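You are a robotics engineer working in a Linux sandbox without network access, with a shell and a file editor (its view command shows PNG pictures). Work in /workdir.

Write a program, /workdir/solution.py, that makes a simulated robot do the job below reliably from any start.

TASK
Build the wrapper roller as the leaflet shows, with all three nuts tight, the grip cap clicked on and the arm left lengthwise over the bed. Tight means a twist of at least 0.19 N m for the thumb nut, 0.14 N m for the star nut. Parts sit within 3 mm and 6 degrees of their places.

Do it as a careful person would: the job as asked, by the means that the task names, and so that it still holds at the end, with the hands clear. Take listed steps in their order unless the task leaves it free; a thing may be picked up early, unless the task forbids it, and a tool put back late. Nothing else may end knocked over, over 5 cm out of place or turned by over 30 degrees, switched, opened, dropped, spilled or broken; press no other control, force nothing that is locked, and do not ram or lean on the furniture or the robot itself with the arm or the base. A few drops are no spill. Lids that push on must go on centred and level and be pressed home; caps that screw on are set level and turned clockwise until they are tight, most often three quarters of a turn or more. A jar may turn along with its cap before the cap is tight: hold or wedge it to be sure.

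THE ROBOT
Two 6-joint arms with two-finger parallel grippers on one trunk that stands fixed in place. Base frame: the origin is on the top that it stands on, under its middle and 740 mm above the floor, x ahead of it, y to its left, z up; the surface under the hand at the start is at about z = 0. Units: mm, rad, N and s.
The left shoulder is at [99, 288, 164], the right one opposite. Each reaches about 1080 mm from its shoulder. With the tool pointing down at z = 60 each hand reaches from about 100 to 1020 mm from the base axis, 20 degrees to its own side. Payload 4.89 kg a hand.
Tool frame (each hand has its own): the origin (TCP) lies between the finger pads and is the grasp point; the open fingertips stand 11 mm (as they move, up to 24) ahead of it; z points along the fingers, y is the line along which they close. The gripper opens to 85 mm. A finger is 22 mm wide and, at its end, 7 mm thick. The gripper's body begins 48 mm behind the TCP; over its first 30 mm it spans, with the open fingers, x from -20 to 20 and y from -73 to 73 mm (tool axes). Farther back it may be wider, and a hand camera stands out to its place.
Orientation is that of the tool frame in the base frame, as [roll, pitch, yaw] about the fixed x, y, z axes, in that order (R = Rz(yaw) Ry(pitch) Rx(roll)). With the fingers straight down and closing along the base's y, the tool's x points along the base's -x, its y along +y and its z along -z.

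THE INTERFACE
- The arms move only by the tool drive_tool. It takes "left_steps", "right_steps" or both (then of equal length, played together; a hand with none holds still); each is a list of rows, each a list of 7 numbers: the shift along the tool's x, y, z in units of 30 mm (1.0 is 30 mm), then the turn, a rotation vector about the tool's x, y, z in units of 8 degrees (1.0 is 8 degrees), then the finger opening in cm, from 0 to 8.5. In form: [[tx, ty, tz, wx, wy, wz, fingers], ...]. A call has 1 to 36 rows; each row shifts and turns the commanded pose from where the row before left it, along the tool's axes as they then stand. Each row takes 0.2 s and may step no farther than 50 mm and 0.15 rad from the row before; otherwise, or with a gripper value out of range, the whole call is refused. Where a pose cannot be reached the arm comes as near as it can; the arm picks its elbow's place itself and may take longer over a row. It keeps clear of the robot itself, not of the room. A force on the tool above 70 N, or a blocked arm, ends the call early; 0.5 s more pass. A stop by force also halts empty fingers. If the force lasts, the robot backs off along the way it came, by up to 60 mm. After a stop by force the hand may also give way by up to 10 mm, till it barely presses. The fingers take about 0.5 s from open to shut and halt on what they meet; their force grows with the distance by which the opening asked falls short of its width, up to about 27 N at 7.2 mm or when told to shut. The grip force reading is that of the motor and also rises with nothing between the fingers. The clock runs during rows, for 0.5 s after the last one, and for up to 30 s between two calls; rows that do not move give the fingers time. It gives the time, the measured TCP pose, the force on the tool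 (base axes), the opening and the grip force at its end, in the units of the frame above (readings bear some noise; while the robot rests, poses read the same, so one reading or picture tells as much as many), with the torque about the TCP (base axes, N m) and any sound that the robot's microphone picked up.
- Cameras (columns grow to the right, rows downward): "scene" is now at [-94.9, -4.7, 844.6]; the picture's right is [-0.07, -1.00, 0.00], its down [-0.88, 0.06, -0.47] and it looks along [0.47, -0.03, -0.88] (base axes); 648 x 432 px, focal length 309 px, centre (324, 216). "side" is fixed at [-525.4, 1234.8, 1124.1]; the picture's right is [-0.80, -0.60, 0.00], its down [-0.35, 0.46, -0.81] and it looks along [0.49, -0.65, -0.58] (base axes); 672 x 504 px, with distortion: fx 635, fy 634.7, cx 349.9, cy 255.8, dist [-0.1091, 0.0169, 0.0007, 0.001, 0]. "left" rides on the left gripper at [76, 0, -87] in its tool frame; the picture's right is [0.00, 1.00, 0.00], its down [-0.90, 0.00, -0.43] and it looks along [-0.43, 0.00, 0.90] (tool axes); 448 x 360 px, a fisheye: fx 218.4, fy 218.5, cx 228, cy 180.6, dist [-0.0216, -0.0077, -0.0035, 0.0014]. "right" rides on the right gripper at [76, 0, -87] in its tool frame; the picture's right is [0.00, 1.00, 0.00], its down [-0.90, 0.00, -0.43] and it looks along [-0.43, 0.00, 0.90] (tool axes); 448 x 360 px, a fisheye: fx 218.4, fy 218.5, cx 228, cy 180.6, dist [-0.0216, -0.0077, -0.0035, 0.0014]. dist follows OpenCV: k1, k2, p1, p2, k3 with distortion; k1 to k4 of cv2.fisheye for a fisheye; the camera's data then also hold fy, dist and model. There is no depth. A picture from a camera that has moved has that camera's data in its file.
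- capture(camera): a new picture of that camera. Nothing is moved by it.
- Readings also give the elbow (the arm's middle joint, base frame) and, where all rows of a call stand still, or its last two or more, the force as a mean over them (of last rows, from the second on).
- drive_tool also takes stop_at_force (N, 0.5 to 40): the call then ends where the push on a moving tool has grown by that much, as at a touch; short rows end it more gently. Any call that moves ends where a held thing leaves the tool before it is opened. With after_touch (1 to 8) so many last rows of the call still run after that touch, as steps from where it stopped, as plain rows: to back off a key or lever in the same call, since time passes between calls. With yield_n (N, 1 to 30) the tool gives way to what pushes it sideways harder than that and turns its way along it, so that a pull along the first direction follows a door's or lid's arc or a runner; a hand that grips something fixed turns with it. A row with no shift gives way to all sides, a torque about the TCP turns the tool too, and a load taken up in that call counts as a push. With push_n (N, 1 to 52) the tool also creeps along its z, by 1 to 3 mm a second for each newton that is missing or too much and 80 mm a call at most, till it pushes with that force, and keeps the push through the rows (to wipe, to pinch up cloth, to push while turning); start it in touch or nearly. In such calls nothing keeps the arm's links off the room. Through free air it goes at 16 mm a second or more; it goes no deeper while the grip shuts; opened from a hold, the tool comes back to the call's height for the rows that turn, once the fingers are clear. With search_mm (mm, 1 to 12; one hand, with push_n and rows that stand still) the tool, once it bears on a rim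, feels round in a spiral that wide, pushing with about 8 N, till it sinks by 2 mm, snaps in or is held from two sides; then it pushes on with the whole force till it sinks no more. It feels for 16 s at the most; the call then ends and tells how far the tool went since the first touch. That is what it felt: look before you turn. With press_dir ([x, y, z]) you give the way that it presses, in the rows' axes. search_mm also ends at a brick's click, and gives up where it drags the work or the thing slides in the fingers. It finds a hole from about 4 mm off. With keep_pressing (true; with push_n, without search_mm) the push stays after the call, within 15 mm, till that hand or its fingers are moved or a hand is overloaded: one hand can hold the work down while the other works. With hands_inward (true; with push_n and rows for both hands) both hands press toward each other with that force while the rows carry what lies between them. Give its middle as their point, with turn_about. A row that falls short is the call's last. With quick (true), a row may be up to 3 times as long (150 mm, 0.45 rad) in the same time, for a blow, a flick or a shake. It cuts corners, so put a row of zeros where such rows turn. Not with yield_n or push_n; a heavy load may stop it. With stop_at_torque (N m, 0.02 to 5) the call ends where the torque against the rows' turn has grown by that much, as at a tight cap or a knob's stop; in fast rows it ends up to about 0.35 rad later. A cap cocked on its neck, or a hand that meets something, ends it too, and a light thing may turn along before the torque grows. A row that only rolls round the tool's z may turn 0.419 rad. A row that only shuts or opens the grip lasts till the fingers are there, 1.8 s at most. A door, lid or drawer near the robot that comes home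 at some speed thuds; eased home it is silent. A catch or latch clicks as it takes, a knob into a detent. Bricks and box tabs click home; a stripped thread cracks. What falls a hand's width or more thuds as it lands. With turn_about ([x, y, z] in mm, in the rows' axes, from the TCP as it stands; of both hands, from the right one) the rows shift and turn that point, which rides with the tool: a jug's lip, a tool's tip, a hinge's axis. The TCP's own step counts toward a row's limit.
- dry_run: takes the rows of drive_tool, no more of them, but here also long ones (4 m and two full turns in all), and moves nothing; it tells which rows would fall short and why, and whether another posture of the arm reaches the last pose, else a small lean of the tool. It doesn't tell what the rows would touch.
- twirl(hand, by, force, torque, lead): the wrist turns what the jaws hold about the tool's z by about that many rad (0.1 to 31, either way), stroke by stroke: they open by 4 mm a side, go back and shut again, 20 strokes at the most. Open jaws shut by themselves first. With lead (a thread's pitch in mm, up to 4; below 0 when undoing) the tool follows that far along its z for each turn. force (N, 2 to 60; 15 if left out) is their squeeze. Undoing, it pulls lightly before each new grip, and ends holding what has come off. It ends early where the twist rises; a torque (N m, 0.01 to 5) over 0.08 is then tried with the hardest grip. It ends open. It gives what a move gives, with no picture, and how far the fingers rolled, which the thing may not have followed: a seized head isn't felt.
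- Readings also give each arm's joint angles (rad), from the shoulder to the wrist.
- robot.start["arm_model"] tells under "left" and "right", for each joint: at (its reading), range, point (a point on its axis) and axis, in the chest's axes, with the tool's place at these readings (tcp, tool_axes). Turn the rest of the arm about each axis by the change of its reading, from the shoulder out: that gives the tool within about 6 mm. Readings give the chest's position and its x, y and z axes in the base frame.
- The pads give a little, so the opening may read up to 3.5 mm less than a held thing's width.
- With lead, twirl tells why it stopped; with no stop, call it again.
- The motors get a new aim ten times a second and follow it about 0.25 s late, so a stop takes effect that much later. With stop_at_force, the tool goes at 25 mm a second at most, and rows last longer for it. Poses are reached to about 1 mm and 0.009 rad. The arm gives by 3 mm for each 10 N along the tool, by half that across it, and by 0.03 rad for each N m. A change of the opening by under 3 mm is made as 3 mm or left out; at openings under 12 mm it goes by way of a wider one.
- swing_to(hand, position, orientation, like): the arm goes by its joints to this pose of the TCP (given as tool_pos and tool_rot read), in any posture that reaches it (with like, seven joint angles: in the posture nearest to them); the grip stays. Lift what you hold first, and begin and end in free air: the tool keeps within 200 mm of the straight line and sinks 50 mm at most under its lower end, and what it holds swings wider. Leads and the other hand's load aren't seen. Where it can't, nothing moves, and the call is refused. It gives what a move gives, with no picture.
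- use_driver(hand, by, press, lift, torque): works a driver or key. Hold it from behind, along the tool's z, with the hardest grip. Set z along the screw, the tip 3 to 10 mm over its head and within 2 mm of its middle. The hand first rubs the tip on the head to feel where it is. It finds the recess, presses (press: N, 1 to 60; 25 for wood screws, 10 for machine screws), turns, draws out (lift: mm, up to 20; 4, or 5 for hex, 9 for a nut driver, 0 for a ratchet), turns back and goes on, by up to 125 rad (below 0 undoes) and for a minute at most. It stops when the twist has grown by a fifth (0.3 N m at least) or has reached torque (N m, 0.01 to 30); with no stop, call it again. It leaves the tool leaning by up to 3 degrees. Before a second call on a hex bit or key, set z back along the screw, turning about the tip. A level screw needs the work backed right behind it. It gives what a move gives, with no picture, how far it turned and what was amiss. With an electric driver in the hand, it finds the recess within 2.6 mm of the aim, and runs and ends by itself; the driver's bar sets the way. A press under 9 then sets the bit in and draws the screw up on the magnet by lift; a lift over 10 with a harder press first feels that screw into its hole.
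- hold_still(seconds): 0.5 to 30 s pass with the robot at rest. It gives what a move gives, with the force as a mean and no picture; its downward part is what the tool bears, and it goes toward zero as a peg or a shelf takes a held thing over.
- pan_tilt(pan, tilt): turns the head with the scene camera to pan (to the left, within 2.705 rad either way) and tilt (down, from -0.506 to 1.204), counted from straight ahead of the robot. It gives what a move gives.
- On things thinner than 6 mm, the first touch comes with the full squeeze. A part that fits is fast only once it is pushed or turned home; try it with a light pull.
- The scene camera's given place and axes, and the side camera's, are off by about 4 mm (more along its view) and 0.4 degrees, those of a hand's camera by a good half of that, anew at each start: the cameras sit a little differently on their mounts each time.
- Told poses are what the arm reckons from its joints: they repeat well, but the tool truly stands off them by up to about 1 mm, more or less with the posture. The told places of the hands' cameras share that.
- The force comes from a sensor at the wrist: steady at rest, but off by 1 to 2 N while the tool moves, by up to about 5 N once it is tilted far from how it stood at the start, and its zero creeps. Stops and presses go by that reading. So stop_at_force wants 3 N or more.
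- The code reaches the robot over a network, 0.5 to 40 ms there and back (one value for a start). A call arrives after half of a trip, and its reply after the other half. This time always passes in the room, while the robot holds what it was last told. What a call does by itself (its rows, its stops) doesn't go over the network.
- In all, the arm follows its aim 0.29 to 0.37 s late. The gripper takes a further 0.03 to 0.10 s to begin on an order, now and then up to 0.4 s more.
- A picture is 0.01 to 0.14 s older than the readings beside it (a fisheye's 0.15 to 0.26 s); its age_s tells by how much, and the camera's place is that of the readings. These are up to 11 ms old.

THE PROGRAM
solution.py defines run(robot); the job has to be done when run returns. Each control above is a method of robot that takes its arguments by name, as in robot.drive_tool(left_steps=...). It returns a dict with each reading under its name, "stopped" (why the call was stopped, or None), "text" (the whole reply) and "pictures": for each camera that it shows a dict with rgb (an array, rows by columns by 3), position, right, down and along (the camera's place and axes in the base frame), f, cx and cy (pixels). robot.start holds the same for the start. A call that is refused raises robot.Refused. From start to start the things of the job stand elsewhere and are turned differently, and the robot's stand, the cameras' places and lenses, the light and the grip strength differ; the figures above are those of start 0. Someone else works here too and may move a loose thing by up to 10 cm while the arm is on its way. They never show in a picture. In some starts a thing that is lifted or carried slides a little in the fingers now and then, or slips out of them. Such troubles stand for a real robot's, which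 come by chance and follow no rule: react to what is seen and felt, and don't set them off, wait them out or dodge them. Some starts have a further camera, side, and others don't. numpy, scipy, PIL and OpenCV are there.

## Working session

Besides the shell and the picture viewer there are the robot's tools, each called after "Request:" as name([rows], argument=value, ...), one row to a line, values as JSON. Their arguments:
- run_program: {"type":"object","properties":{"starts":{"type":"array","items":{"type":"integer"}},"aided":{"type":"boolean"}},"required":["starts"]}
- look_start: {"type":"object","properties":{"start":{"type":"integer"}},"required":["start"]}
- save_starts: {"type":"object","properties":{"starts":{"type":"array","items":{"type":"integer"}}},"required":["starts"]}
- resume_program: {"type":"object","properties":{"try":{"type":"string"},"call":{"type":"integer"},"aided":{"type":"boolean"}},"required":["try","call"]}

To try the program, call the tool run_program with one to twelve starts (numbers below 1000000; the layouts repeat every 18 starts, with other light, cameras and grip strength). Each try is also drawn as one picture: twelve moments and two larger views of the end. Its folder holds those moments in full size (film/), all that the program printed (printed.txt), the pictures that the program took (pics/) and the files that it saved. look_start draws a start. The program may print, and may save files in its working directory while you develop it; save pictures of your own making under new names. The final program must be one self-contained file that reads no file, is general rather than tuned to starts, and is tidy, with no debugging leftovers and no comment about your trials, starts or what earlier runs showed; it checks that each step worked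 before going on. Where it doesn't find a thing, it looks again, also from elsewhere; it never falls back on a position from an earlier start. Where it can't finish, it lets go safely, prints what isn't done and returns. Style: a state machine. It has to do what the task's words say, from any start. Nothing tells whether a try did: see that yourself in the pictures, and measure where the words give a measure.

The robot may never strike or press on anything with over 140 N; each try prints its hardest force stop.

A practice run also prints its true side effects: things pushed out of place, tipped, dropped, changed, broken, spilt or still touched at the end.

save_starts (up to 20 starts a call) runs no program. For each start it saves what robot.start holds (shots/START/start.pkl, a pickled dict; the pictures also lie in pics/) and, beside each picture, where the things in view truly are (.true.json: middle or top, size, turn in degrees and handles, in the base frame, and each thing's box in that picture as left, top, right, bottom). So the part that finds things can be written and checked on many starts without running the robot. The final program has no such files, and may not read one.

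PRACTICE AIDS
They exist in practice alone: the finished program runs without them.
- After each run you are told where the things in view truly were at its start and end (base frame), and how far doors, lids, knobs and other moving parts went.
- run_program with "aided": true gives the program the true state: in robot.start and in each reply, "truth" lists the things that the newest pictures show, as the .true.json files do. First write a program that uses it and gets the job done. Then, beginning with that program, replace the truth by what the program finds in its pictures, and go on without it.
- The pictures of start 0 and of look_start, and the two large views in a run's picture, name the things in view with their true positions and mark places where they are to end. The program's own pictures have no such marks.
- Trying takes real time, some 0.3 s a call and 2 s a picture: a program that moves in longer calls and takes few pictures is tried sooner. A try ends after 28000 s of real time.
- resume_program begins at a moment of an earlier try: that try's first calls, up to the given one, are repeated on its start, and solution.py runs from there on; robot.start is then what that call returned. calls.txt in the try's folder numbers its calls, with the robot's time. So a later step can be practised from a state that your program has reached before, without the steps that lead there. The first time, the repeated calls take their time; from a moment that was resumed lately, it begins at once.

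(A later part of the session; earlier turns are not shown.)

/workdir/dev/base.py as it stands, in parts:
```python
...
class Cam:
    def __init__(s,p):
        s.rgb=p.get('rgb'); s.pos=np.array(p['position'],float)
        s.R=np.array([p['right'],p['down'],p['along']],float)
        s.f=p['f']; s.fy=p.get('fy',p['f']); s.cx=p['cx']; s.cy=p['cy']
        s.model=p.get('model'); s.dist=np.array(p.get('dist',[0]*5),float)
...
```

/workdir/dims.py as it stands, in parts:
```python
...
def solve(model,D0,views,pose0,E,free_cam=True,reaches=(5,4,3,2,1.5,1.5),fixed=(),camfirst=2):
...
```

View /workdir/v/a.png

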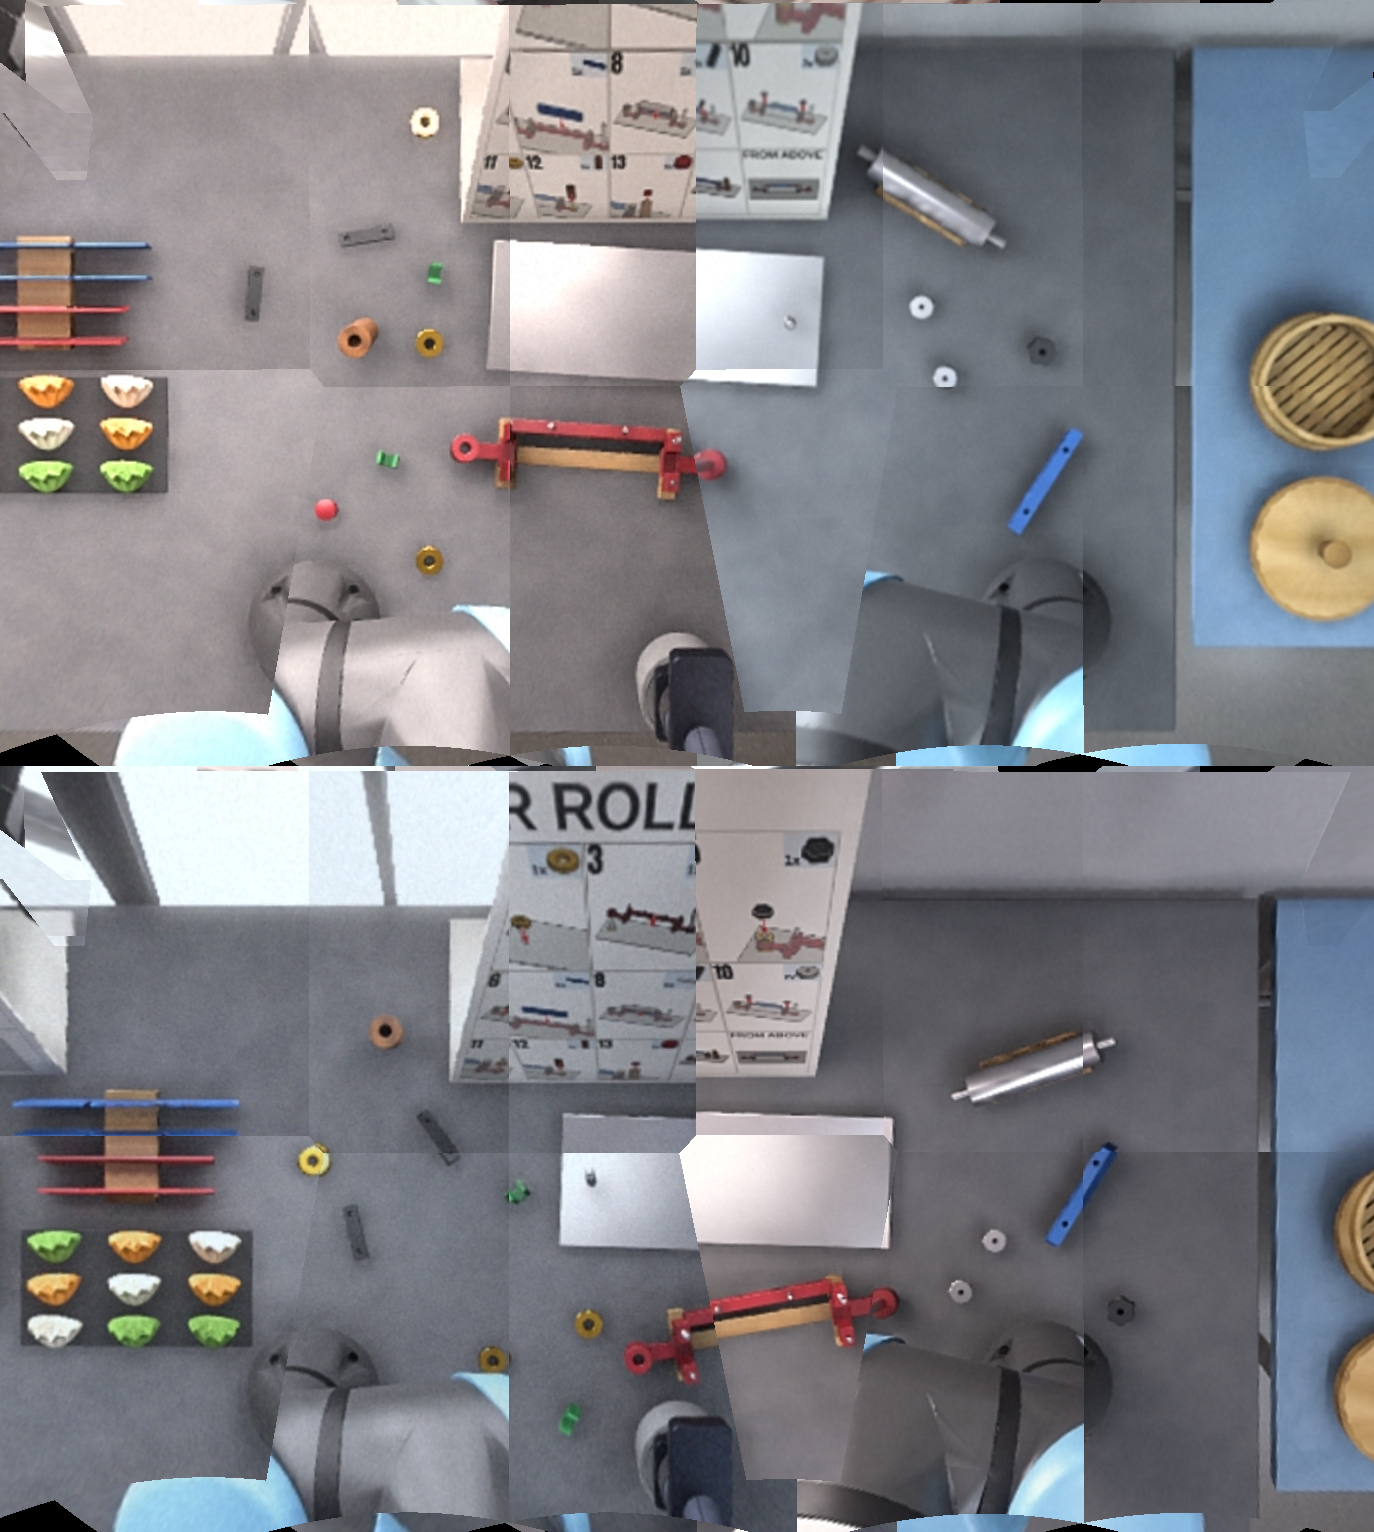

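```bash
cd /workdir; mkdir -p src; cat > src/a_head.py <<'E'
"""Builds the wrapper roller with a two-armed robot.

The program is a state machine (class Assembly). It surveys the table with the hand cameras,
calibrates them on the swing arm, and then takes each part through FIND, PICK, CARRY, INSERT,
FASTEN and VERIFY, in the order of the leaflet. Things are located by laying the edges of
measured models on the pictures. Units: mm, rad, N. A pose is a 4 x 4 matrix in the base frame.
"""
import itertools
import math
from dataclasses import dataclass, field

import cv2
import numpy as np
from scipy.ndimage import gaussian_filter1d
from scipy.spatial.transform import Rotation

DEG = math.pi / 180
SIDES = ("left", "right")


# ---------------------------------------------------------------------------------------------
# Poses
# ---------------------------------------------------------------------------------------------

def shift(x=0.0, y=0.0, z=0.0):
    pose = np.eye(4)
    pose[:3, 3] = x, y, z
    return pose


def turn(x=0.0, y=0.0, z=0.0):
    pose = np.eye(4)
    pose[:3, :3] = cv2.Rodrigues(np.array([x, y, z], float))[0]
    return pose


def place(x, y, z=0.0, yaw=0.0):
    return shift(x, y, z) @ turn(z=yaw)


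def inverse(pose):
    back = np.eye(4)
    back[:3, :3] = pose[:3, :3].T
    back[:3, 3] = -pose[:3, 3] @ pose[:3, :3]
    return back


def apply(pose, points):
    return np.asarray(points, float) @ pose[:3, :3].T + pose[:3, 3]


def raised(pose, height):
    return shift(z=height) @ pose


def rotation_of(pose):
    return Rotation.from_matrix(pose[:3, :3]).as_rotvec()


def yaw_of(pose):
    return math.atan2(pose[1, 0], pose[0, 0])


def tilt_of(pose):
    return math.acos(np.clip(pose[2, 2], -1, 1))


def wrap(angle):
    return (angle + math.pi) % (2 * math.pi) - math.pi


def apart(a, b):
    """Distance between two poses, seen from above."""
    return float(np.hypot(*(a[:2, 3] - b[:2, 3])))


E
cat > src/b_shapes.py <<'E'
# ---------------------------------------------------------------------------------------------
# Shapes
# ---------------------------------------------------------------------------------------------

def spread(low, high, step):
    count = max(2, int((high - low) / step))
    return low + (high - low) * (np.arange(count) + 0.5) / count


class Box:
    """A box along the axes of its frame."""

    def __init__(self, xs, ys, zs):
        self.low, self.high = np.sort(np.array([xs, ys, zs], float), axis=1).T

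    def edges(self, eye, step):
        for a in range(3):
            b, c = (a + 1) % 3, (a + 2) % 3
            along = spread(self.low[a], self.high[a], step)
            for side_b, side_c in itertools.product((self.low, self.high), repeat=2):
                points = np.empty((len(along), 3))
                points[:, a], points[:, b], points[:, c] = along, side_b[b], side_c[c]
                yield points, np.tile(np.eye(3)[a], (len(along), 1))

    def hides(self, points, eye):
        way = eye - points + 1e-9
        a, b = (self.low + 0.02 - points) / way, (self.high - 0.02 - points) / way
        enter, leave = np.minimum(a, b).max(1), np.maximum(a, b).min(1)
        return (enter < leave) & (leave > 0) & (enter < 1)

    def distance(self, points):
        out = np.maximum(self.low - points, points - self.high)
        return np.linalg.norm(np.maximum(out, 0), axis=1) + np.minimum(out.max(1), 0)


class Cylinder:
    """A cylinder along the z axis of its frame, with or without a bore."""

    def __init__(self, radius, zs, at=(0, 0), bore=0.0):
        self.radius, (self.low, self.high), self.bore = radius, zs, bore
        self.at = np.array(at, float)

    def ring(self, radius, z, step):
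        a = np.linspace(0, 2 * math.pi, max(16, int(2 * math.pi * radius / step)), endpoint=False)
        points = np.c_[self.at + radius * np.c_[np.cos(a), np.sin(a)], np.full(len(a), z)]
        return points, np.c_[-np.sin(a), np.cos(a), 0 * a]

    def mouth(self, eye, step):
        return self.ring(self.bore, self.high if eye[2] > self.low else self.low, step)

    def edges(self, eye, step):
        yield self.ring(self.radius, self.low, step)
        yield self.ring(self.radius, self.high, step)
        if self.bore:
            yield self.mouth(eye, step)
        to_eye = eye[:2] - self.at
        heading = math.atan2(to_eye[1], to_eye[0])
        half = math.acos(min(1.0, self.radius / (np.hypot(*to_eye) + 1e-9)))
        z = spread(self.low, self.high, step)
        for a in (heading - half, heading + half):
            foot = self.at + self.radius * np.array([math.cos(a), math.sin(a)])
            yield np.c_[np.tile(foot, (len(z), 1)), z], np.tile([0.0, 0.0, 1.0], (len(z), 1))

    def hides(self, points, eye):
        way, out = eye - points + 1e-9, points[:, :2] - self.at
        a, b = (way[:, :2] ** 2).sum(1), (out * way[:, :2]).sum(1)
        room = b * b - a * ((out ** 2).sum(1) - (self.radius - 0.02) ** 2)
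        root = np.sqrt(np.maximum(room, 0))
        low, high = [(z - points[:, 2]) / way[:, 2] for z in (self.low + 0.02, self.high - 0.02)]
        enter = np.maximum((-b - root) / a, np.minimum(low, high))
        leave = np.minimum((-b + root) / a, np.maximum(low, high))
        return (room > 0) & (enter < leave) & (leave > 0) & (enter < 1)

    def distance(self, points):
        out = np.c_[np.linalg.norm(points[:, :2] - self.at, axis=1) - self.radius,
                    np.maximum(self.low - points[:, 2], points[:, 2] - self.high)]
        return np.linalg.norm(np.maximum(out, 0), axis=1) + np.minimum(out.max(1), 0)


class Hole(Cylinder):
    """A hole through another solid: only its mouth shows."""

    def __init__(self, radius, zs, at=(0, 0)):
        super().__init__(0.0, zs, at, bore=radius)

    def edges(self, eye, step):
        yield self.mouth(eye, step)

    def hides(self, points, eye):
        return np.zeros(len(points), bool)


class Star(Cylinder):
    """A cylinder with six lobes, one of them on the x axis."""

    def __init__(self, radius, zs, lobe, bore):
        super().__init__(radius - lobe, zs, bore=bore)
        self.lobe = lobe

    def edges(self, eye, step):
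        a = np.linspace(0, 2 * math.pi, max(36, int(7 * self.radius / step)), endpoint=False)
        rim = (self.radius + self.lobe * (1 + np.cos(6 * a))) * np.exp(1j * a)
        way = np.roll(rim, -1) - np.roll(rim, 1)
        way /= abs(way)
        z = self.high if eye[2] > self.low else self.low
        yield np.c_[rim.real, rim.imag, np.full(len(a), z)], np.c_[way.real, way.imag, 0 * a]
        yield self.mouth(eye, step)

    def distance(self, points):
        return super().distance(points) - self.lobe


class Shape:
    """A rigid group of solids, kept as pairs of a frame and the solids that lie in it."""

    def __init__(self, *solids, groups=()):
        self.groups = ([(np.eye(4), solids)] if solids else []) + list(groups)

    def __add__(self, other):
        return Shape(groups=self.groups + other.groups)

    def at(self, pose):
        return Shape(groups=[(pose @ frame, solids) for frame, solids in self.groups])

    def hides(self, points, eye):
        hidden = np.zeros(len(points), bool)
        for frame, solids in self.groups:
            back = inverse(frame)
            local, local_eye = apply(back, points), apply(back, eye)
            for solid in solids:
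                hidden |= solid.hides(local, local_eye)
        return hidden

    def distance(self, points):
        nearest = np.full(len(points), np.inf)
        for frame, solids in self.groups:
            local = apply(inverse(frame), points)
            for solid in solids:
                nearest = np.minimum(nearest, solid.distance(local))
        return nearest

    def edges(self, eye, step):
        """Points on all edges, their directions, and the number of the edge of each."""
        points, ways = [], []
        for frame, solids in self.groups:
            local_eye = apply(inverse(frame), eye)
            for solid in solids:
                for on, way in solid.edges(local_eye, step):
                    points.append(apply(frame, on))
                    ways.append(way @ frame[:3, :3].T)
        numbers = np.repeat(np.arange(len(points)), [len(on) for on in points])
        return np.vstack(points), np.vstack(ways), numbers

    def points(self, step=8.0):
        return self.edges(np.array([1e3, 0, 1e3]), step)[0]


# ---------------------------------------------------------------------------------------------
# The parts. An upright part has its origin in the middle of its foot. The swing arm has its
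# origin under the hub, x toward the handle post and y toward the rear bar. The bed has its
# origin on the table under the pivot stud, and x along its length.
# ---------------------------------------------------------------------------------------------

BED_TOP, BED_LENGTH, BED_WIDTH, PIVOT_INSET, PIVOT_TOP = 8.0, 380.0, 150.0, 35.0, 61.0
FORKS, FORK_TOP, POCKET_FLOOR = (52.1, 238.1), 29.5, 3.0
PIN_Y, STUD_TOP = 22.0, 48.7
MIDDLE, BAR_Y, BAR_TOP, WIPER_PIN_TOP = 145.1, 31.0, 13.0, 26.4
POST, BOSS_TOP, POST_SHOULDER, POST_TOP = 290.1, 12.5, 97.4, 107.0
HUB_TOP, ARM_ON_STAND = 21.0, 12.0
DRUM_RADIUS, DRUM_ON_STAND = 19.3, 27.3


def swing_arm():
    solids = [Cylinder(14.8, (0, HUB_TOP), bore=6.6),
              Box((12, FORKS[0] - 9), (-9, 9), (0, 6)),
              Box((FORKS[1] + 9, POST - 13), (-9, 9), (0, 6)),
              Box((FORKS[0] + 7.4, FORKS[1] - 7.4), (BAR_Y - 6.7, BAR_Y + 6.9), (0, BAR_TOP)),
              Cylinder(16.9, (0, BOSS_TOP), (POST, 0)),
              Cylinder(6, (BOSS_TOP - 2, POST_SHOULDER), (POST, 0)),
              Cylinder(3, (POST_SHOULDER - 2, POST_TOP), (POST, 0))]
    for x, side in itertools.product(FORKS, (-1, 1)):
        solids += [Box((x - 7, x + 7), (11.7 * side, 31.7 * side), (0, FORK_TOP)),
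                   Box((x + 7.3 * side, x + 10.3 * side), (-16, 16), (0, 6)),
                   Cylinder(2.6, (FORK_TOP - 2, STUD_TOP if side > 0 else 37.5), (x, PIN_Y * side))]
    solids += [Cylinder(2.9, (BAR_TOP - 2, WIPER_PIN_TOP), (MIDDLE + x, BAR_Y)) for x in (-40, 40)]
    return Shape(*solids)


@dataclass
class Kind:
    """A kind of part: how many there are, what it looks like and how it may lie on the table."""
    name: str
    count: int
    shape: Shape
    colour: str
    fold: int                      # it looks alike this many times in a turn about z; 0 if round
    rests: list                    # poses in which it can lie on the table, the usual one first
    hull: np.ndarray = field(init=False)

    def __post_init__(self):
        self.hull = self.shape.points()

    def middle(self):
        return (self.hull.min(0) + self.hull.max(0)) / 2


UPRIGHT = np.eye(4)
PLATE = Shape(Box((-PIVOT_INSET, BED_LENGTH - PIVOT_INSET), (-BED_WIDTH / 2, BED_WIDTH / 2),
                  (0, BED_TOP)))
PIVOT = Shape(Cylinder(5.9, (BED_TOP - 2, 48)), Cylinder(3.8, (46, PIVOT_TOP)))
LEAFLET = Shape(Box((0, 2), (-210, 210), (0, 303))).at(turn(y=30 * DEG))
KINDS = {kind.name: kind for kind in (
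    Kind("swing arm", 1, swing_arm(), "red", 1, [shift(z=ARM_ON_STAND)]),
    Kind("collar", 3, Shape(Cylinder(15.7, (0, 8), bore=6.5)), "yellow", 0, [UPRIGHT]),
    Kind("star nut", 1, Shape(Star(14.7, (7, 17), 1.2, 4.1)), "grey", 6, [UPRIGHT]),
    Kind("bearing block", 2, Shape(Box((-7, 7), (-11, -6.5), (0, 26.5)),
                                   Box((-7, 7), (6.5, 11), (0, 26.5)),
                                   Box((-7, 7), (-9, 9), (0, 4.6))), "green", 2, [UPRIGHT]),
    Kind("wiper", 1, Shape(Box((-64.8, 64.8), (-7, 7), (0, 26)),
                           *[Hole(3.6, (0, 26), (x, 0)) for x in (-40, 40)]), "blue", 2, [UPRIGHT]),
    Kind("drum", 1, Shape(Cylinder(19, (-79.6, 79.6)), Cylinder(4.5, (-99, 99))).at(turn(y=90 * DEG)),
         "grey", 2, [shift(z=DRUM_ON_STAND)]),
    Kind("cover", 2, Shape(Box((-7.7, 7.7), (-32, 32), (0, 10)),
                           *[Hole(3.4, (0, 10), (0, y)) for y in (-PIN_Y, PIN_Y)]), "grey", 2, [UPRIGHT]),
    Kind("thumb nut", 2, Shape(Cylinder(12.8, (6, 15), bore=3.1)), "grey", 0, [UPRIGHT]),
    Kind("grip", 1, Shape(Cylinder(15.8, (0, 75), bore=6.5)), "brown", 0, [UPRIGHT]),
    Kind("cap", 1, Shape(Cylinder(11.9, (0, 11.6))), "red", 0, [UPRIGHT]),
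)}


E
cat > src/c_vision.py <<'E'
# ---------------------------------------------------------------------------------------------
# Pictures
# ---------------------------------------------------------------------------------------------

MOUNT = np.array([[0, -0.9026, -0.4305, 76], [1, 0, 0, 0], [0, -0.4305, 0.9026, -87], [0, 0, 0, 1]])
FULL_OPENING = 85.0


def fingertip(opening):
    """How far the fingertips stand ahead of the TCP."""
    return float(np.interp(opening, [0, 14, 24, 32, 40, 50, 60, 70, 85],
                           [24.4, 24.3, 23.9, 23.4, 22.4, 20.9, 18.7, 16.1, 11.0]))


def gripper_outline(opening):
    """What the gripper may hide from its own camera, in the tool frame."""
    tip, gap = fingertip(opening), opening / 2
    solids = [Box((-38, 38), (-38, 38), (-140, -60)), Box((-20, 20), (-45, 45), (-70, -48))]
    for side in (-1, 1):
        solids += [Box((-12.5, 12.5), (side * (gap - 1), side * (gap + 10)), (tip - 40, tip + 1.5)),
                   Box((-21, 21), (side * (gap - 1), side * (gap + 33)), (-70, tip - 34))]
    return Shape(*solids)


class View:
    """A picture of a hand's fisheye camera. `error` is how the camera sits off its told place."""

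    def __init__(self, picture, opening, error, hidden=Shape()):
        self.picture = picture
        self.rgb = picture["rgb"].astype(np.float32)
        self.told = np.eye(4)
        axes = np.array([picture[key] for key in ("right", "down", "along")], float).T
        self.told[:3, :3] = Rotation.from_matrix(axes).as_matrix()
        self.told[:3, 3] = picture["position"]
        self.tool = self.told @ inverse(MOUNT)
        self.gripper = gripper_outline(opening).at(self.tool)
        self.hidden = hidden
        self.focal = np.array([picture["f"], picture["fy"]])
        self.centre = np.array([picture["cx"], picture["cy"]])
        self.cache = {}
        self.correct(error)

    def correct(self, error):
        self.pose = self.told @ error
        self.eye = self.pose[:3, 3]

    def project(self, points):
        local = (points - self.eye) @ self.pose[:3, :3]
        off = np.hypot(local[..., 0], local[..., 1]) + 1e-9
        angle = np.arctan2(off, local[..., 2])
        angle = angle * np.polyval(np.r_[self.picture["dist"][::-1], 1], angle * angle)
        return self.centre + self.focal * local[..., :2] * (angle / off)[..., None]

    def slopes(self, points):
        """How pixels move as points move: n x 2 x 3."""
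        here = self.project(points)
        return np.stack([(self.project(points + 0.1 * way) - here) / 0.1 for way in np.eye(3)], -1)

    def shows(self, points):
        pixels = self.project(points)
        inside = np.linalg.norm(pixels - self.centre, axis=1) < 212
        inside &= (pixels[:, 1] > 4) & (pixels[:, 1] < 330)
        return inside & ~(self.gripper + self.hidden).hides(points, self.eye)

    def sample(self, pixels, image=None, blend=cv2.INTER_LINEAR):
        pixels = pixels.astype(np.float32)
        return cv2.remap(self.rgb if image is None else image, pixels[..., 0], pixels[..., 1], blend)

    def edge_field(self):
        if "edges" not in self.cache:
            self.cache["edges"] = cv2.GaussianBlur(edge_field(self.rgb), (0, 0), 0.7)
        return self.cache["edges"]

    def plan(self, grid):
        """The picture laid on a grid of points, and which of them it shows."""
        shown = self.shows(grid[::3, ::3].reshape(-1, 3)).reshape(grid[::3, ::3].shape[:2])
        shown = cv2.erode(shown.astype(np.uint8), np.ones((3, 3), np.uint8))
        shown = cv2.resize(shown, grid.shape[1::-1], interpolation=cv2.INTER_NEAREST)
        return self.sample(self.project(grid)), shown > 0


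def edge_field(rgb):
    """Edge normals as doubled angles; the length tends to 1 on a clear edge."""
    smooth = cv2.GaussianBlur(rgb, (0, 0), 0.7)
    gx = cv2.Sobel(smooth, cv2.CV_32F, 1, 0, scale=1 / 8)
    gy = cv2.Sobel(smooth, cv2.CV_32F, 0, 1, scale=1 / 8)
    xx, xy, yy = (gx * gx).sum(2), (gx * gy).sum(2), (gy * gy).sum(2)
    return np.dstack([xx - yy, 2 * xy]) / (xx + yy + 60)[..., None]


def level_grid(xs, ys, z):
    return np.stack(np.meshgrid(xs, ys, [z], indexing="ij"), -1)[:, :, 0].astype(float)


# ---------------------------------------------------------------------------------------------
# Laying a shape on pictures
# ---------------------------------------------------------------------------------------------

@dataclass
class Fit:
    pose: np.ndarray
    quality: float                 # the share of the outline that lies on an edge of the pictures
    seen: float                    # the share of the outline that the best picture shows


def outline(view, shape, pose, region=None, density=1.0):
    """The edges of a shape that a view shows: points, directions, edge numbers, share shown."""
    placed = shape.at(pose)
    middle = pose[:3, 3] if region is None else region[0]
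    step = 1.8 * np.linalg.norm(view.eye - middle) / view.focal[0] / density
    points, ways, numbers = placed.edges(view.eye, step)
    keep = np.ones(len(points), bool)
    if region is not None:
        keep = np.linalg.norm(points[:, :2] - middle[:2], axis=1) < region[1]
    keep[keep] = ~placed.hides(points[keep], view.eye)
    facing = max(1, keep.sum())
    keep[keep] = view.shows(points[keep])
    return points[keep], ways[keep], numbers[keep], keep.sum() / facing


def across(slopes, ways):
    """Normals of edges in the picture, and how far each edge is from being seen end on."""
    along = np.einsum("nij,nj->ni", slopes, ways)
    length = np.linalg.norm(along, axis=1) + 1e-9
    broad = np.clip(2.5 * length / np.linalg.norm(slopes, axis=(1, 2)), 0, 1)
    return np.c_[along[:, 1], -along[:, 0]] / length[:, None], broad


def nearest_edges(view, pixels, normals, numbers, reach):
    """For each point, how far along its normal the picture's edge lies, and its contrast."""
    offsets = np.arange(-reach - 1, reach + 1.01, 0.25)
    strips = view.sample(pixels[:, None] + offsets[:, None] * normals[:, None], blend=cv2.INTER_CUBIC)
    slope = 4 * gaussian_filter1d(strips, 2.0, axis=1, order=1)
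    joined = (numbers[1:] == numbers[:-1])[:, None, None]
    slope = (2 * slope + np.r_[np.where(joined, slope[1:], slope[:-1]), slope[-1:]]
             + np.r_[slope[:1], np.where(joined, slope[:-1], slope[1:])]) / 4
    size = np.linalg.norm(slope, axis=2)
    peaks = np.zeros(size.shape, bool)
    peaks[:, 4:-4] = (size[:, 4:-4] >= size[:, 3:-5]) & (size[:, 4:-4] > size[:, 5:-3])
    best = np.clip((size * peaks * np.exp(-0.5 * (offsets / reach) ** 2)).argmax(1), 1, len(offsets) - 2)
    rows = np.arange(len(best))
    before, top, after = (size[rows, best + k] for k in (-1, 0, 1))
    between = np.clip(0.5 * (before - after) / (before - 2 * top + after - 1e-6), -1, 1)
    return offsets[best] + 0.25 * between, top * peaks[rows, best]


def rough_fit(views, shape, guess, span, yaws=(0.0,), region=None, about=None):
    """The best of a grid of level shifts within `span` and of turns about the vertical."""
    about = guess[:3, 3] if about is None else about
    pixel = min(np.linalg.norm(view.eye - about) / view.focal[0] for view in views)
    steps = np.linspace(-span, span, 2 * min(int(span / pixel) + 1, 16) + 1)
    moves = np.stack(np.meshgrid(steps, steps), -1).reshape(-1, 2)
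    best = (-np.inf, guess)
    for yaw in yaws:
        pose = shift(*about) @ turn(z=yaw) @ shift(*-about) @ guess
        total, count = np.zeros(len(moves)), 8.0
        for view in views:
            points, ways, _, _ = outline(view, shape, pose, region, density=0.6)
            if len(points) < 5:
                continue
            slopes = view.slopes(points)
            normals, broad = across(slopes, ways)
            doubled = np.c_[normals[:, 0] ** 2 - normals[:, 1] ** 2, 2 * normals[:, 0] * normals[:, 1]]
            pixels = view.project(points) + np.einsum("nij,mj->mni", slopes[:, :, :2], moves)
            total += np.einsum("mnk,nk->m", view.sample(pixels, view.edge_field()), doubled * broad[:, None])
            count += broad.sum()
        if total.max() / count > best[0]:
            best = (total.max() / count, shift(*moves[total.argmax()]) @ pose)
    return best[1], best[0]


def twist_columns(gradient, points, frame):
    """How residuals change as the points shift along and turn about the axes of a frame."""
    local = gradient @ frame[:3, :3]
    return np.c_[local, np.cross(apply(inverse(frame), points), local)]


def twist(six):
    return shift(*six[:3]) @ turn(*six[3:])


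def fine_fit(views, shape, guess, doubt, frame=None, region=None, mount=None, reaches=(3, 2, 1.5, 1.2)):
    """Refines a pose by least squares. `doubt` bounds the three shifts and three turns, along the
    axes of `frame`. With `mount`, the error of the views' camera, that is refined and given too."""
    frame = guess if frame is None else frame
    doubt = np.r_[doubt, [3, 3, 3, 0.01, 0.01, 0.01] if mount is not None else []]
    prior = 1 / np.maximum(doubt, 1e-6) ** 2
    moved, pose = np.zeros(len(doubt)), guess
    for reach in reaches:
        rows, misses, weights, contrasts, seen = [], [], [], [], 0.0
        for view in views:
            points, ways, numbers, share = outline(view, shape, pose, region)
            if len(points) < 5:
                continue
            seen = max(seen, share)
            slopes = view.slopes(points)
            normals, broad = across(slopes, ways)
            miss, contrast = nearest_edges(view, view.project(points), normals, numbers, reach)
            gradient = np.einsum("ni,nij->nj", normals, slopes)
            columns = [twist_columns(gradient, points, frame @ shift(*moved[:3]))]
            if mount is not None:
                columns.append(-twist_columns(gradient, points, view.pose))
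            rows.append(np.hstack(columns))
            misses.append(miss)
            contrasts.append(contrast)
            weights.append(broad)
        if not rows:
            return Fit(guess, 0.0, 0.0) if mount is None else (Fit(guess, 0.0, 0.0), mount)
        rows, misses, contrasts, broad = map(np.concatenate, (rows, misses, contrasts, weights))
        change = np.zeros(len(doubt))
        for _ in range(10):
            rest = misses - rows @ change
            weight = broad * np.clip((contrasts - 4) / 16, 0, 1) / (1 + (rest / (0.1 + 0.2 * reach)) ** 2)
            change = np.linalg.solve(rows.T @ (rows * weight[:, None]) + np.diag(prior),
                                     rows.T @ (weight * misses) - prior * moved)
        moved += change
        pose = frame @ twist(moved[:6]) @ inverse(frame) @ guess
        if mount is not None:
            for view in views:
                view.correct(mount @ twist(moved[6:]))
    on_edge = np.clip((contrasts - 3) / 6, 0, 1) * np.exp(-0.5 * (rest / 0.6) ** 2)
    fit = Fit(pose, float((on_edge * broad).sum() / (broad.sum() + 4)), seen)
    return fit if mount is None else (fit, mount @ twist(moved[6:]))


# ---------------------------------------------------------------------------------------------
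# Finding things
# ---------------------------------------------------------------------------------------------

PLAN_STEP = 1.5


def colour_masks(ratio):
    """Sorts pixels by their colour; `ratio` is the log of a pixel over the table's colour."""
    light = ratio.mean(-1)
    warm, gold = ratio[..., 0] - ratio[..., 1], ratio[..., 1] - ratio[..., 2]
    plain = np.hypot(warm, gold) < 0.16
    return {"red": (warm > 0.33) & (gold < 0.35 * warm),
            "brown": (warm > 0.15) & (gold > 0.08) & (gold > 0.3 * warm) & (gold < 1.7 * warm),
            "yellow": (gold > 0.1) & (warm > -0.1) & (gold > 1.3 * warm),
            "green": (warm < -0.2) & (gold > 0.05),
            "blue": (warm < -0.15) & (gold < -0.2),
            "dark": (light < -0.2) & plain,
            "bright": (light > 0.17) & plain,
            "grey": (abs(light) > 0.17) & plain}


def table_plan(view):
    """The table as the view shows it: a grid of points, which of them show, and their colour
    over that of the bare table around them."""
    if "plan" not in view.cache:
        span = min(0.95 * view.eye[2] + 40, 400)
        ahead = view.eye[:2] + 0.5 * view.eye[2] * view.pose[:2, 2]
        steps = np.arange(-span, span, PLAN_STEP)
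        grid = level_grid(ahead[0] + steps, ahead[1] + steps, 10.0)
        image, shown = view.plan(grid)
        logs = np.log(cv2.GaussianBlur(image, (0, 0), 0.7) + 10)
        table = table_colour(logs[shown][::7])
        ratio = logs - table
        bare = shown & (np.ptp(ratio, axis=2) < 0.08) & (abs(ratio.mean(2)) < 0.4)
        light = np.clip(np.where(bare, ratio.mean(2), 0) * 200 + 128, 0, 255).astype(np.uint8)
        around = cv2.resize(cv2.medianBlur(light[::3, ::3].copy(), 19), light.shape[::-1])
        view.cache["plan"] = grid, shown, ratio - ((around - 128.0) / 200)[..., None], table
    return view.cache["plan"]


def table_colour(logs):
    """The most common of the dull, rather dark colours."""
    dull = logs[(np.ptp(logs, axis=1) < 0.3) & (logs.mean(1) < math.log(205))]
    if len(dull) < 20:
        return np.median(logs, 0)
    counts, bins = np.histogram(dull.mean(1), 40, (3, 5.6))
    light = bins[gaussian_filter1d(counts.astype(float), 1.5).argmax()]
    return np.median(dull[abs(dull.mean(1) - light) < 0.25], 0)


def blobs(view, colour):
    """Patches of a colour on the table: middle, heading, length and width of each."""
    if colour not in view.cache:
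        grid, shown, ratio, _ = table_plan(view)
        masks = colour_masks(ratio)
        found = []
        for name in ("dark", "bright", "grey") if colour == "grey" else (colour,):
            mask = cv2.morphologyEx((masks[name] & shown).astype(np.uint8), cv2.MORPH_CLOSE,
                                    np.ones((3, 3), np.uint8))
            for contour in cv2.findContours(mask, cv2.RETR_EXTERNAL, cv2.CHAIN_APPROX_SIMPLE)[0]:
                if cv2.contourArea(contour) * PLAN_STEP ** 2 < 90:
                    continue
                corners = grid[contour[:, 0, 1], contour[:, 0, 0], :2].astype(np.float32)
                middle, (length, width), angle = cv2.minAreaRect(corners)
                if width > length:
                    length, width, angle = width, length, angle + 90
                found.append((np.r_[middle, 10.0], angle * DEG, length, width))
        view.cache[colour] = found
    return view.cache[colour]


def guesses(view, kind, rest):
    """Poses, with turns to try, at which patches in a view could be a part that lies in `rest`."""
    hull = apply(rest, kind.hull)
    size, middle = np.ptp(hull, axis=0), apply(rest, kind.middle())
    longest, shortest = max(size[:2]), min(size[:2])
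    level = min(middle[2], 40.0)
    for point, heading, length, width in blobs(view, kind.colour):
        slant = np.hypot(*(point - view.eye)[:2]) / view.eye[2]
        smear = size[2] * slant * 1.3 + 14
        if not (0.6 * longest < length < 1.25 * longest + smear and 0.3 * shortest < width < 1.25 * shortest + smear):
            continue
        point = view.eye + (point - view.eye) * (view.eye[2] - level) / (view.eye[2] - point[2])
        if kind.fold == 0 and abs(rest[2, 2]) > 0.9:
            headings, yaws = [0.0], [0.0]
        elif longest > 2 * shortest:
            heading -= 90 * DEG * (size[1] > size[0])
            headings = [heading] if kind.fold == 2 else [heading, heading + math.pi]
            yaws = np.arange(-3, 4) * 4 / longest
        else:
            fold = kind.fold if abs(rest[2, 2]) > 0.9 else 1
            headings, yaws = [0.0], np.arange(0, 360 / fold, 10) * DEG
        for yaw in headings:
            yield place(*point[:2], yaw=yaw) @ shift(-middle[0], -middle[1]) @ rest, yaws, 7 + longest / 10


def colour_share(view, kind, pose):
    """How much of what the view shows of a part at this pose has the part's colour."""
    low, high = kind.hull.min(0), kind.hull.max(0)
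    inner = low + (high - low) * np.random.default_rng(0).random((600, 3))
    inner = apply(pose, inner[kind.shape.distance(inner) < -1.2])
    inner = inner[view.shows(inner)]
    if not len(inner):
        return 0.0
    ratio = np.log(view.sample(view.project(inner)[None])[0] + 10) - table_plan(view)[3]
    if kind.colour == "grey":
        return float((np.ptp(ratio, axis=1) < 0.2).mean())
    return float(colour_masks(ratio)[kind.colour].mean())


def find_parts(view, kind, rests, wanted=lambda pose: True):
    """The parts of a kind that one view shows on the table, the best fit first."""
    fits = []
    for rest in rests:
        for guess, yaws, span in guesses(view, kind, rest):
            if not wanted(guess):
                continue
            middle = apply(guess, kind.middle())
            pose, score = rough_fit([view], kind.shape, guess, span, yaws, about=middle)
            if score < 0.2:
                continue
            fit = fine_fit([view], kind.shape, pose, [3, 3, 0.3, 0, 0, 0.1], shift(*apply(pose, kind.middle())))
            fit.score = score
            fit.colour = colour_share(view, kind, fit.pose)
            fits.append(fit)
    return sorted(fits, key=lambda fit: -fit.quality)


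def find_plate(views):
    """The middle and heading of the bed's plate: the rectangle that all views agree on."""
    step = 2.5
    grid = level_grid(np.arange(0, 800, step), np.arange(-700, 700, step), BED_TOP)
    total, count = np.zeros(grid.shape[:2] + (2,), np.float32), np.full(grid.shape[:2], 0.7, np.float32)
    for view in views:
        image, shown = view.plan(grid)
        shown &= np.linalg.norm(grid[..., :2] - view.eye[:2], axis=2) < 1.1 * view.eye[2]
        total += edge_field(image) * shown[..., None]
        count += shown
    edges = cv2.GaussianBlur(total / count[..., None], (0, 0), 1.0)
    rim = Box((-BED_LENGTH / 2, BED_LENGTH / 2), (-BED_WIDTH / 2, BED_WIDTH / 2), (0, 0))
    points, ways, _ = Shape(rim).edges(np.zeros(3), step)
    points, ways = points[ways[:, 2] == 0], ways[ways[:, 2] == 0]
    weights = np.where(ways[:, 0] == 0, 2.0, 1.0)
    half, best = int(BED_LENGTH / step * 0.56), (-np.inf, None)
    for yaw in np.arange(0, 180, 1.5) * DEG:
        cells = tuple((np.round(apply(turn(z=yaw), points)[:, :2] / step).astype(int) + half).T)
        doubled = 2 * (np.arctan2(ways[:, 1], ways[:, 0]) + yaw)
        score = 0
        for layer, value in enumerate((np.cos(doubled), -np.sin(doubled))):
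            kernel = np.zeros((2 * half + 1,) * 2, np.float32)
            np.add.at(kernel, cells, value * weights / weights.sum())
            score = score + cv2.filter2D(edges[..., layer], -1, kernel, borderType=cv2.BORDER_CONSTANT)
        if score.max() > best[0]:
            best = (score.max(), place(*grid[np.unravel_index(score.argmax(), score.shape)][:2], yaw=yaw))
    return best[1], best[0]


E
cat > ev1.py <<'E'
import pickle,json,glob,time,sys
exec(''.join(open(f'src/{n}.py').read() for n in('a_head','b_shapes','c_vision')))
NAME={'swing arm':'swing arm','collar':'brass collar','star nut':'star nut','bearing block':'bearing block','wiper':'dough wiper','drum':'steel drum','cover':'bearing cover','thumb nut':'thumb nut','grip':'wooden grip','cap':'grip cap'}
def truth(st):
    T={}
    for f in glob.glob(f'shots/{st%18}/pics/*.true.json'):
        for t in json.load(open(f))['things']: T[(t['name'],tuple(t['centre']))]=t
    return list(T.values())
def views_of(L): return [View(e['pic'],e['read'][e['cam']+'_gripper_width'],np.eye(4)) for e in L]
if __name__=='__main__':
    R=[]
    for f in sys.argv[1:]:
        st=int(f.split('start')[1].split('/')[0]); V=views_of(pickle.load(open(f+'/log.pkl','rb'))); T=truth(st)
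        t0=time.time(); p,s=find_plate(V); b=[t for t in T if t['name']=='roller bed'][0]
        print(st,'plate',p[:2,3],round(yaw_of(p)/DEG),round(float(s),2),b['centre'],b['yaw'],round(time.time()-t0,1)); t0=time.time()
        for k in KINDS.values():
            for i,v in enumerate(V):
                for fit in find_parts(v,k,k.rests[:1]):
                    c=apply(fit.pose,k.middle())
                    d,j=min((np.hypot(*(c[:2]-t['centre'][:2])),j) for j,t in enumerate(T) if t['name']==NAME[k.name])
                    R.append((st,k.name,i,j if d<(12 if k.name=='swing arm' else 8) else -1,fit.quality,fit.seen,fit.score,fit.colour,c[0],c[1],np.hypot(*(c-v.eye)[:2])))
        print('  t',round(time.time()-t0,1))
    pickle.dump(R,open('ev1.pkl','wb'))
    for k in KINDS.values():
        print(k.name)
        tr={}
        for r in R:
            if r[1]==k.name and r[3]>=0: tr.setdefault((r[0],r[3]),[]).append(r)
        print('  true',len(tr),'of',k.count*len(sys.argv[1:]),sorted((round(max(r[4] for r in v),2),len(set(r[2] for r in v))) for v in tr.values())[:8],'col',np.percentile([r[7] for v in tr.values() for r in v],[0,10,50]).round(2))
        print('  false',[(r[0],round(r[4],2),round(float(r[5]),1),round(r[7],1),int(r[8]),int(r[9])) for r in sorted([r for r in R if r[1]==k.name and r[3]<0],key=lambda r:-r[4])[:5]])
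E
python3 ev1.py runs/006_start*
```

```text
0 plate [407.5  30. ] 93 0.64 [408.0, 29.0, 30.0] -86.0 2.3
  t 11.8
1 plate [ 362.5 -122.5] 94 0.72 [365.0, -122.0, 30.0] -86.0 2.2
  t 10.8
11 plate [ 425. -255.] 92 0.73 [424.0, -254.0, 30.0] -89.0 2.1
  t 11.7
14 plate [302.5 -52.5] 90 0.55 [302.0, -53.0, 30.0] -92.0 2.1
  t 12.5
2 plate [420.   27.5] 87 0.71 [419.0, 27.0, 30.0] 87.0 2.3
  t 11.1
4 plate [365.  75.] 88 0.67 [365.0, 76.0, 30.0] -92.0 2.2
  t 11.7
swing arm
  true 6 of 6 [(0.71, 3), (0.74, 6), (0.75, 6), (0.76, 6), (0.77, 4), (0.78, 5)] col [0.81 0.86 0.95]
  false []
collar
  true 17 of 18 [(0.78, 2), (0.81, 3), (0.82, 3), (0.83, 6), (0.84, 4), (0.84, 6), (0.84, 6), (0.85, 6)] col [0.38 0.96 1.  ]
  false [(14, 0.78, 1.0, 1.0, 148, 100), (4, 0.67, 1.0, 1.0, 229, 697), (4, 0.59, 1.0, 0.3, 279, 697), (1, 0.55, 1.0, 0.7, 279, 445), (14, 0.54, 1.0, 0.9, 670, 130)]
star nut
  true 6 of 6 [(0.74, 2), (0.75, 3), (0.77, 4), (0.77, 5), (0.79, 6), (0.87, 6)] col [0. 0. 0.]
  false [(4, 0.74, 1.0, 0.0, 361, -223), (4, 0.74, 1.0, 0.0, 362, -223), (2, 0.73, 0.9, 0.0, 145, 278), (4, 0.71, 1.0, 0.0, 363, -222), (4, 0.71, 1.0, 0.0, 363, -222)]
bearing block
  true 12 of 12 [(0.69, 4), (0.76, 4), (0.77, 2), (0.77, 4), (0.78, 5), (0.79, 6), (0.81, 3), (0.82, 4)] col [0.49 0.68 1.  ]
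  false [(0, 0.73, 1.0, 0.5, 243, 632), (1, 0.72, 1.0, 0.6, 290, 607), (2, 0.7, 1.0, 0.7, 241, 709), (4, 0.69, 1.0, 1.0, 402, 479), (14, 0.67, 1.0, 0.9, 237, 703)]
wiper
  true 6 of 6 [(0.89, 5), (0.9, 4), (0.92, 3), (0.92, 4), (0.93, 6), (0.95, 6)] col [1. 1. 1.]
  false [(14, 0.89, 1.0, 1.0, 290, -456), (1, 0.65, 1.0, 0.2, 450, 469), (14, 0.62, 0.5, 0.6, 402, 594), (11, 0.6, 1.0, 0.3, 468, 372), (2, 0.59, 1.0, 0.0, 470, 792)]
drum
  true 6 of 6 [(0.59, 4), (0.68, 3), (0.69, 4), (0.72, 3), (0.73, 3), (0.76, 2)] col [0.93 0.93 0.99]
  false [(14, 0.67, 0.9, 0.4, 379, 616), (4, 0.66, 0.8, 0.3, 397, 813), (14, 0.64, 0.4, 0.3, 380, 580), (14, 0.64, 0.4, 0.3, 380, 580), (14, 0.63, 0.4, 1.0, 386, 30)]
cover
  true 12 of 12 [(0.8, 4), (0.84, 3), (0.84, 4), (0.85, 3), (0.85, 5), (0.85, 6), (0.86, 6), (0.87, 8)] col [1. 1. 1.]
  false [(14, 0.76, 1.0, 0.7, 493, 868), (0, 0.74, 1.0, 0.0, 242, 35), (0, 0.74, 1.0, 0.0, 242, 35), (4, 0.73, 0.4, 1.0, 546, -35), (2, 0.73, 1.0, 0.9, 563, -46)]
thumb nut
  true 12 of 12 [(0.78, 6), (0.78, 7), (0.79, 5), (0.79, 7), (0.8, 4), (0.8, 6), (0.82, 5), (0.83, 3)] col [0.99 1.   1.  ]
  false [(14, 0.81, 1.0, 1.0, 238, -367), (14, 0.81, 1.0, 1.0, 238, -367), (14, 0.81, 1.0, 1.0, 238, -367), (14, 0.79, 1.0, 1.0, 180, -328), (14, 0.79, 1.0, 1.0, 180, -328)]
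grip
  true 6 of 6 [(0.79, 4), (0.81, 4), (0.85, 5), (0.85, 8), (0.86, 6), (0.86, 6)] col [0.93 0.98 1.  ]
  false [(0, 0.6, 1.0, 0.2, 353, -679), (4, 0.57, 1.0, 0.9, 429, 771), (0, 0.56, 1.0, 0.6, 443, 674), (2, 0.56, 1.0, 0.2, 270, -8), (2, 0.55, 1.0, 0.1, 258, 240)]
cap
  true 6 of 6 [(0.78, 1), (0.84, 4), (0.85, 5), (0.85, 6), (0.86, 6), (0.87, 6)] col [0.82 0.96 1.  ]
  false [(14, 0.82, 1.0, 1.0, 28, 256), (14, 0.62, 1.0, 1.0, 159, -237), (14, 0.6, 0.7, 1.0, 151, -241), (1, 0.54, 1.0, 1.0, 228, -297), (1, 0.54, 1.0, 0.6, 567, -202)]
```

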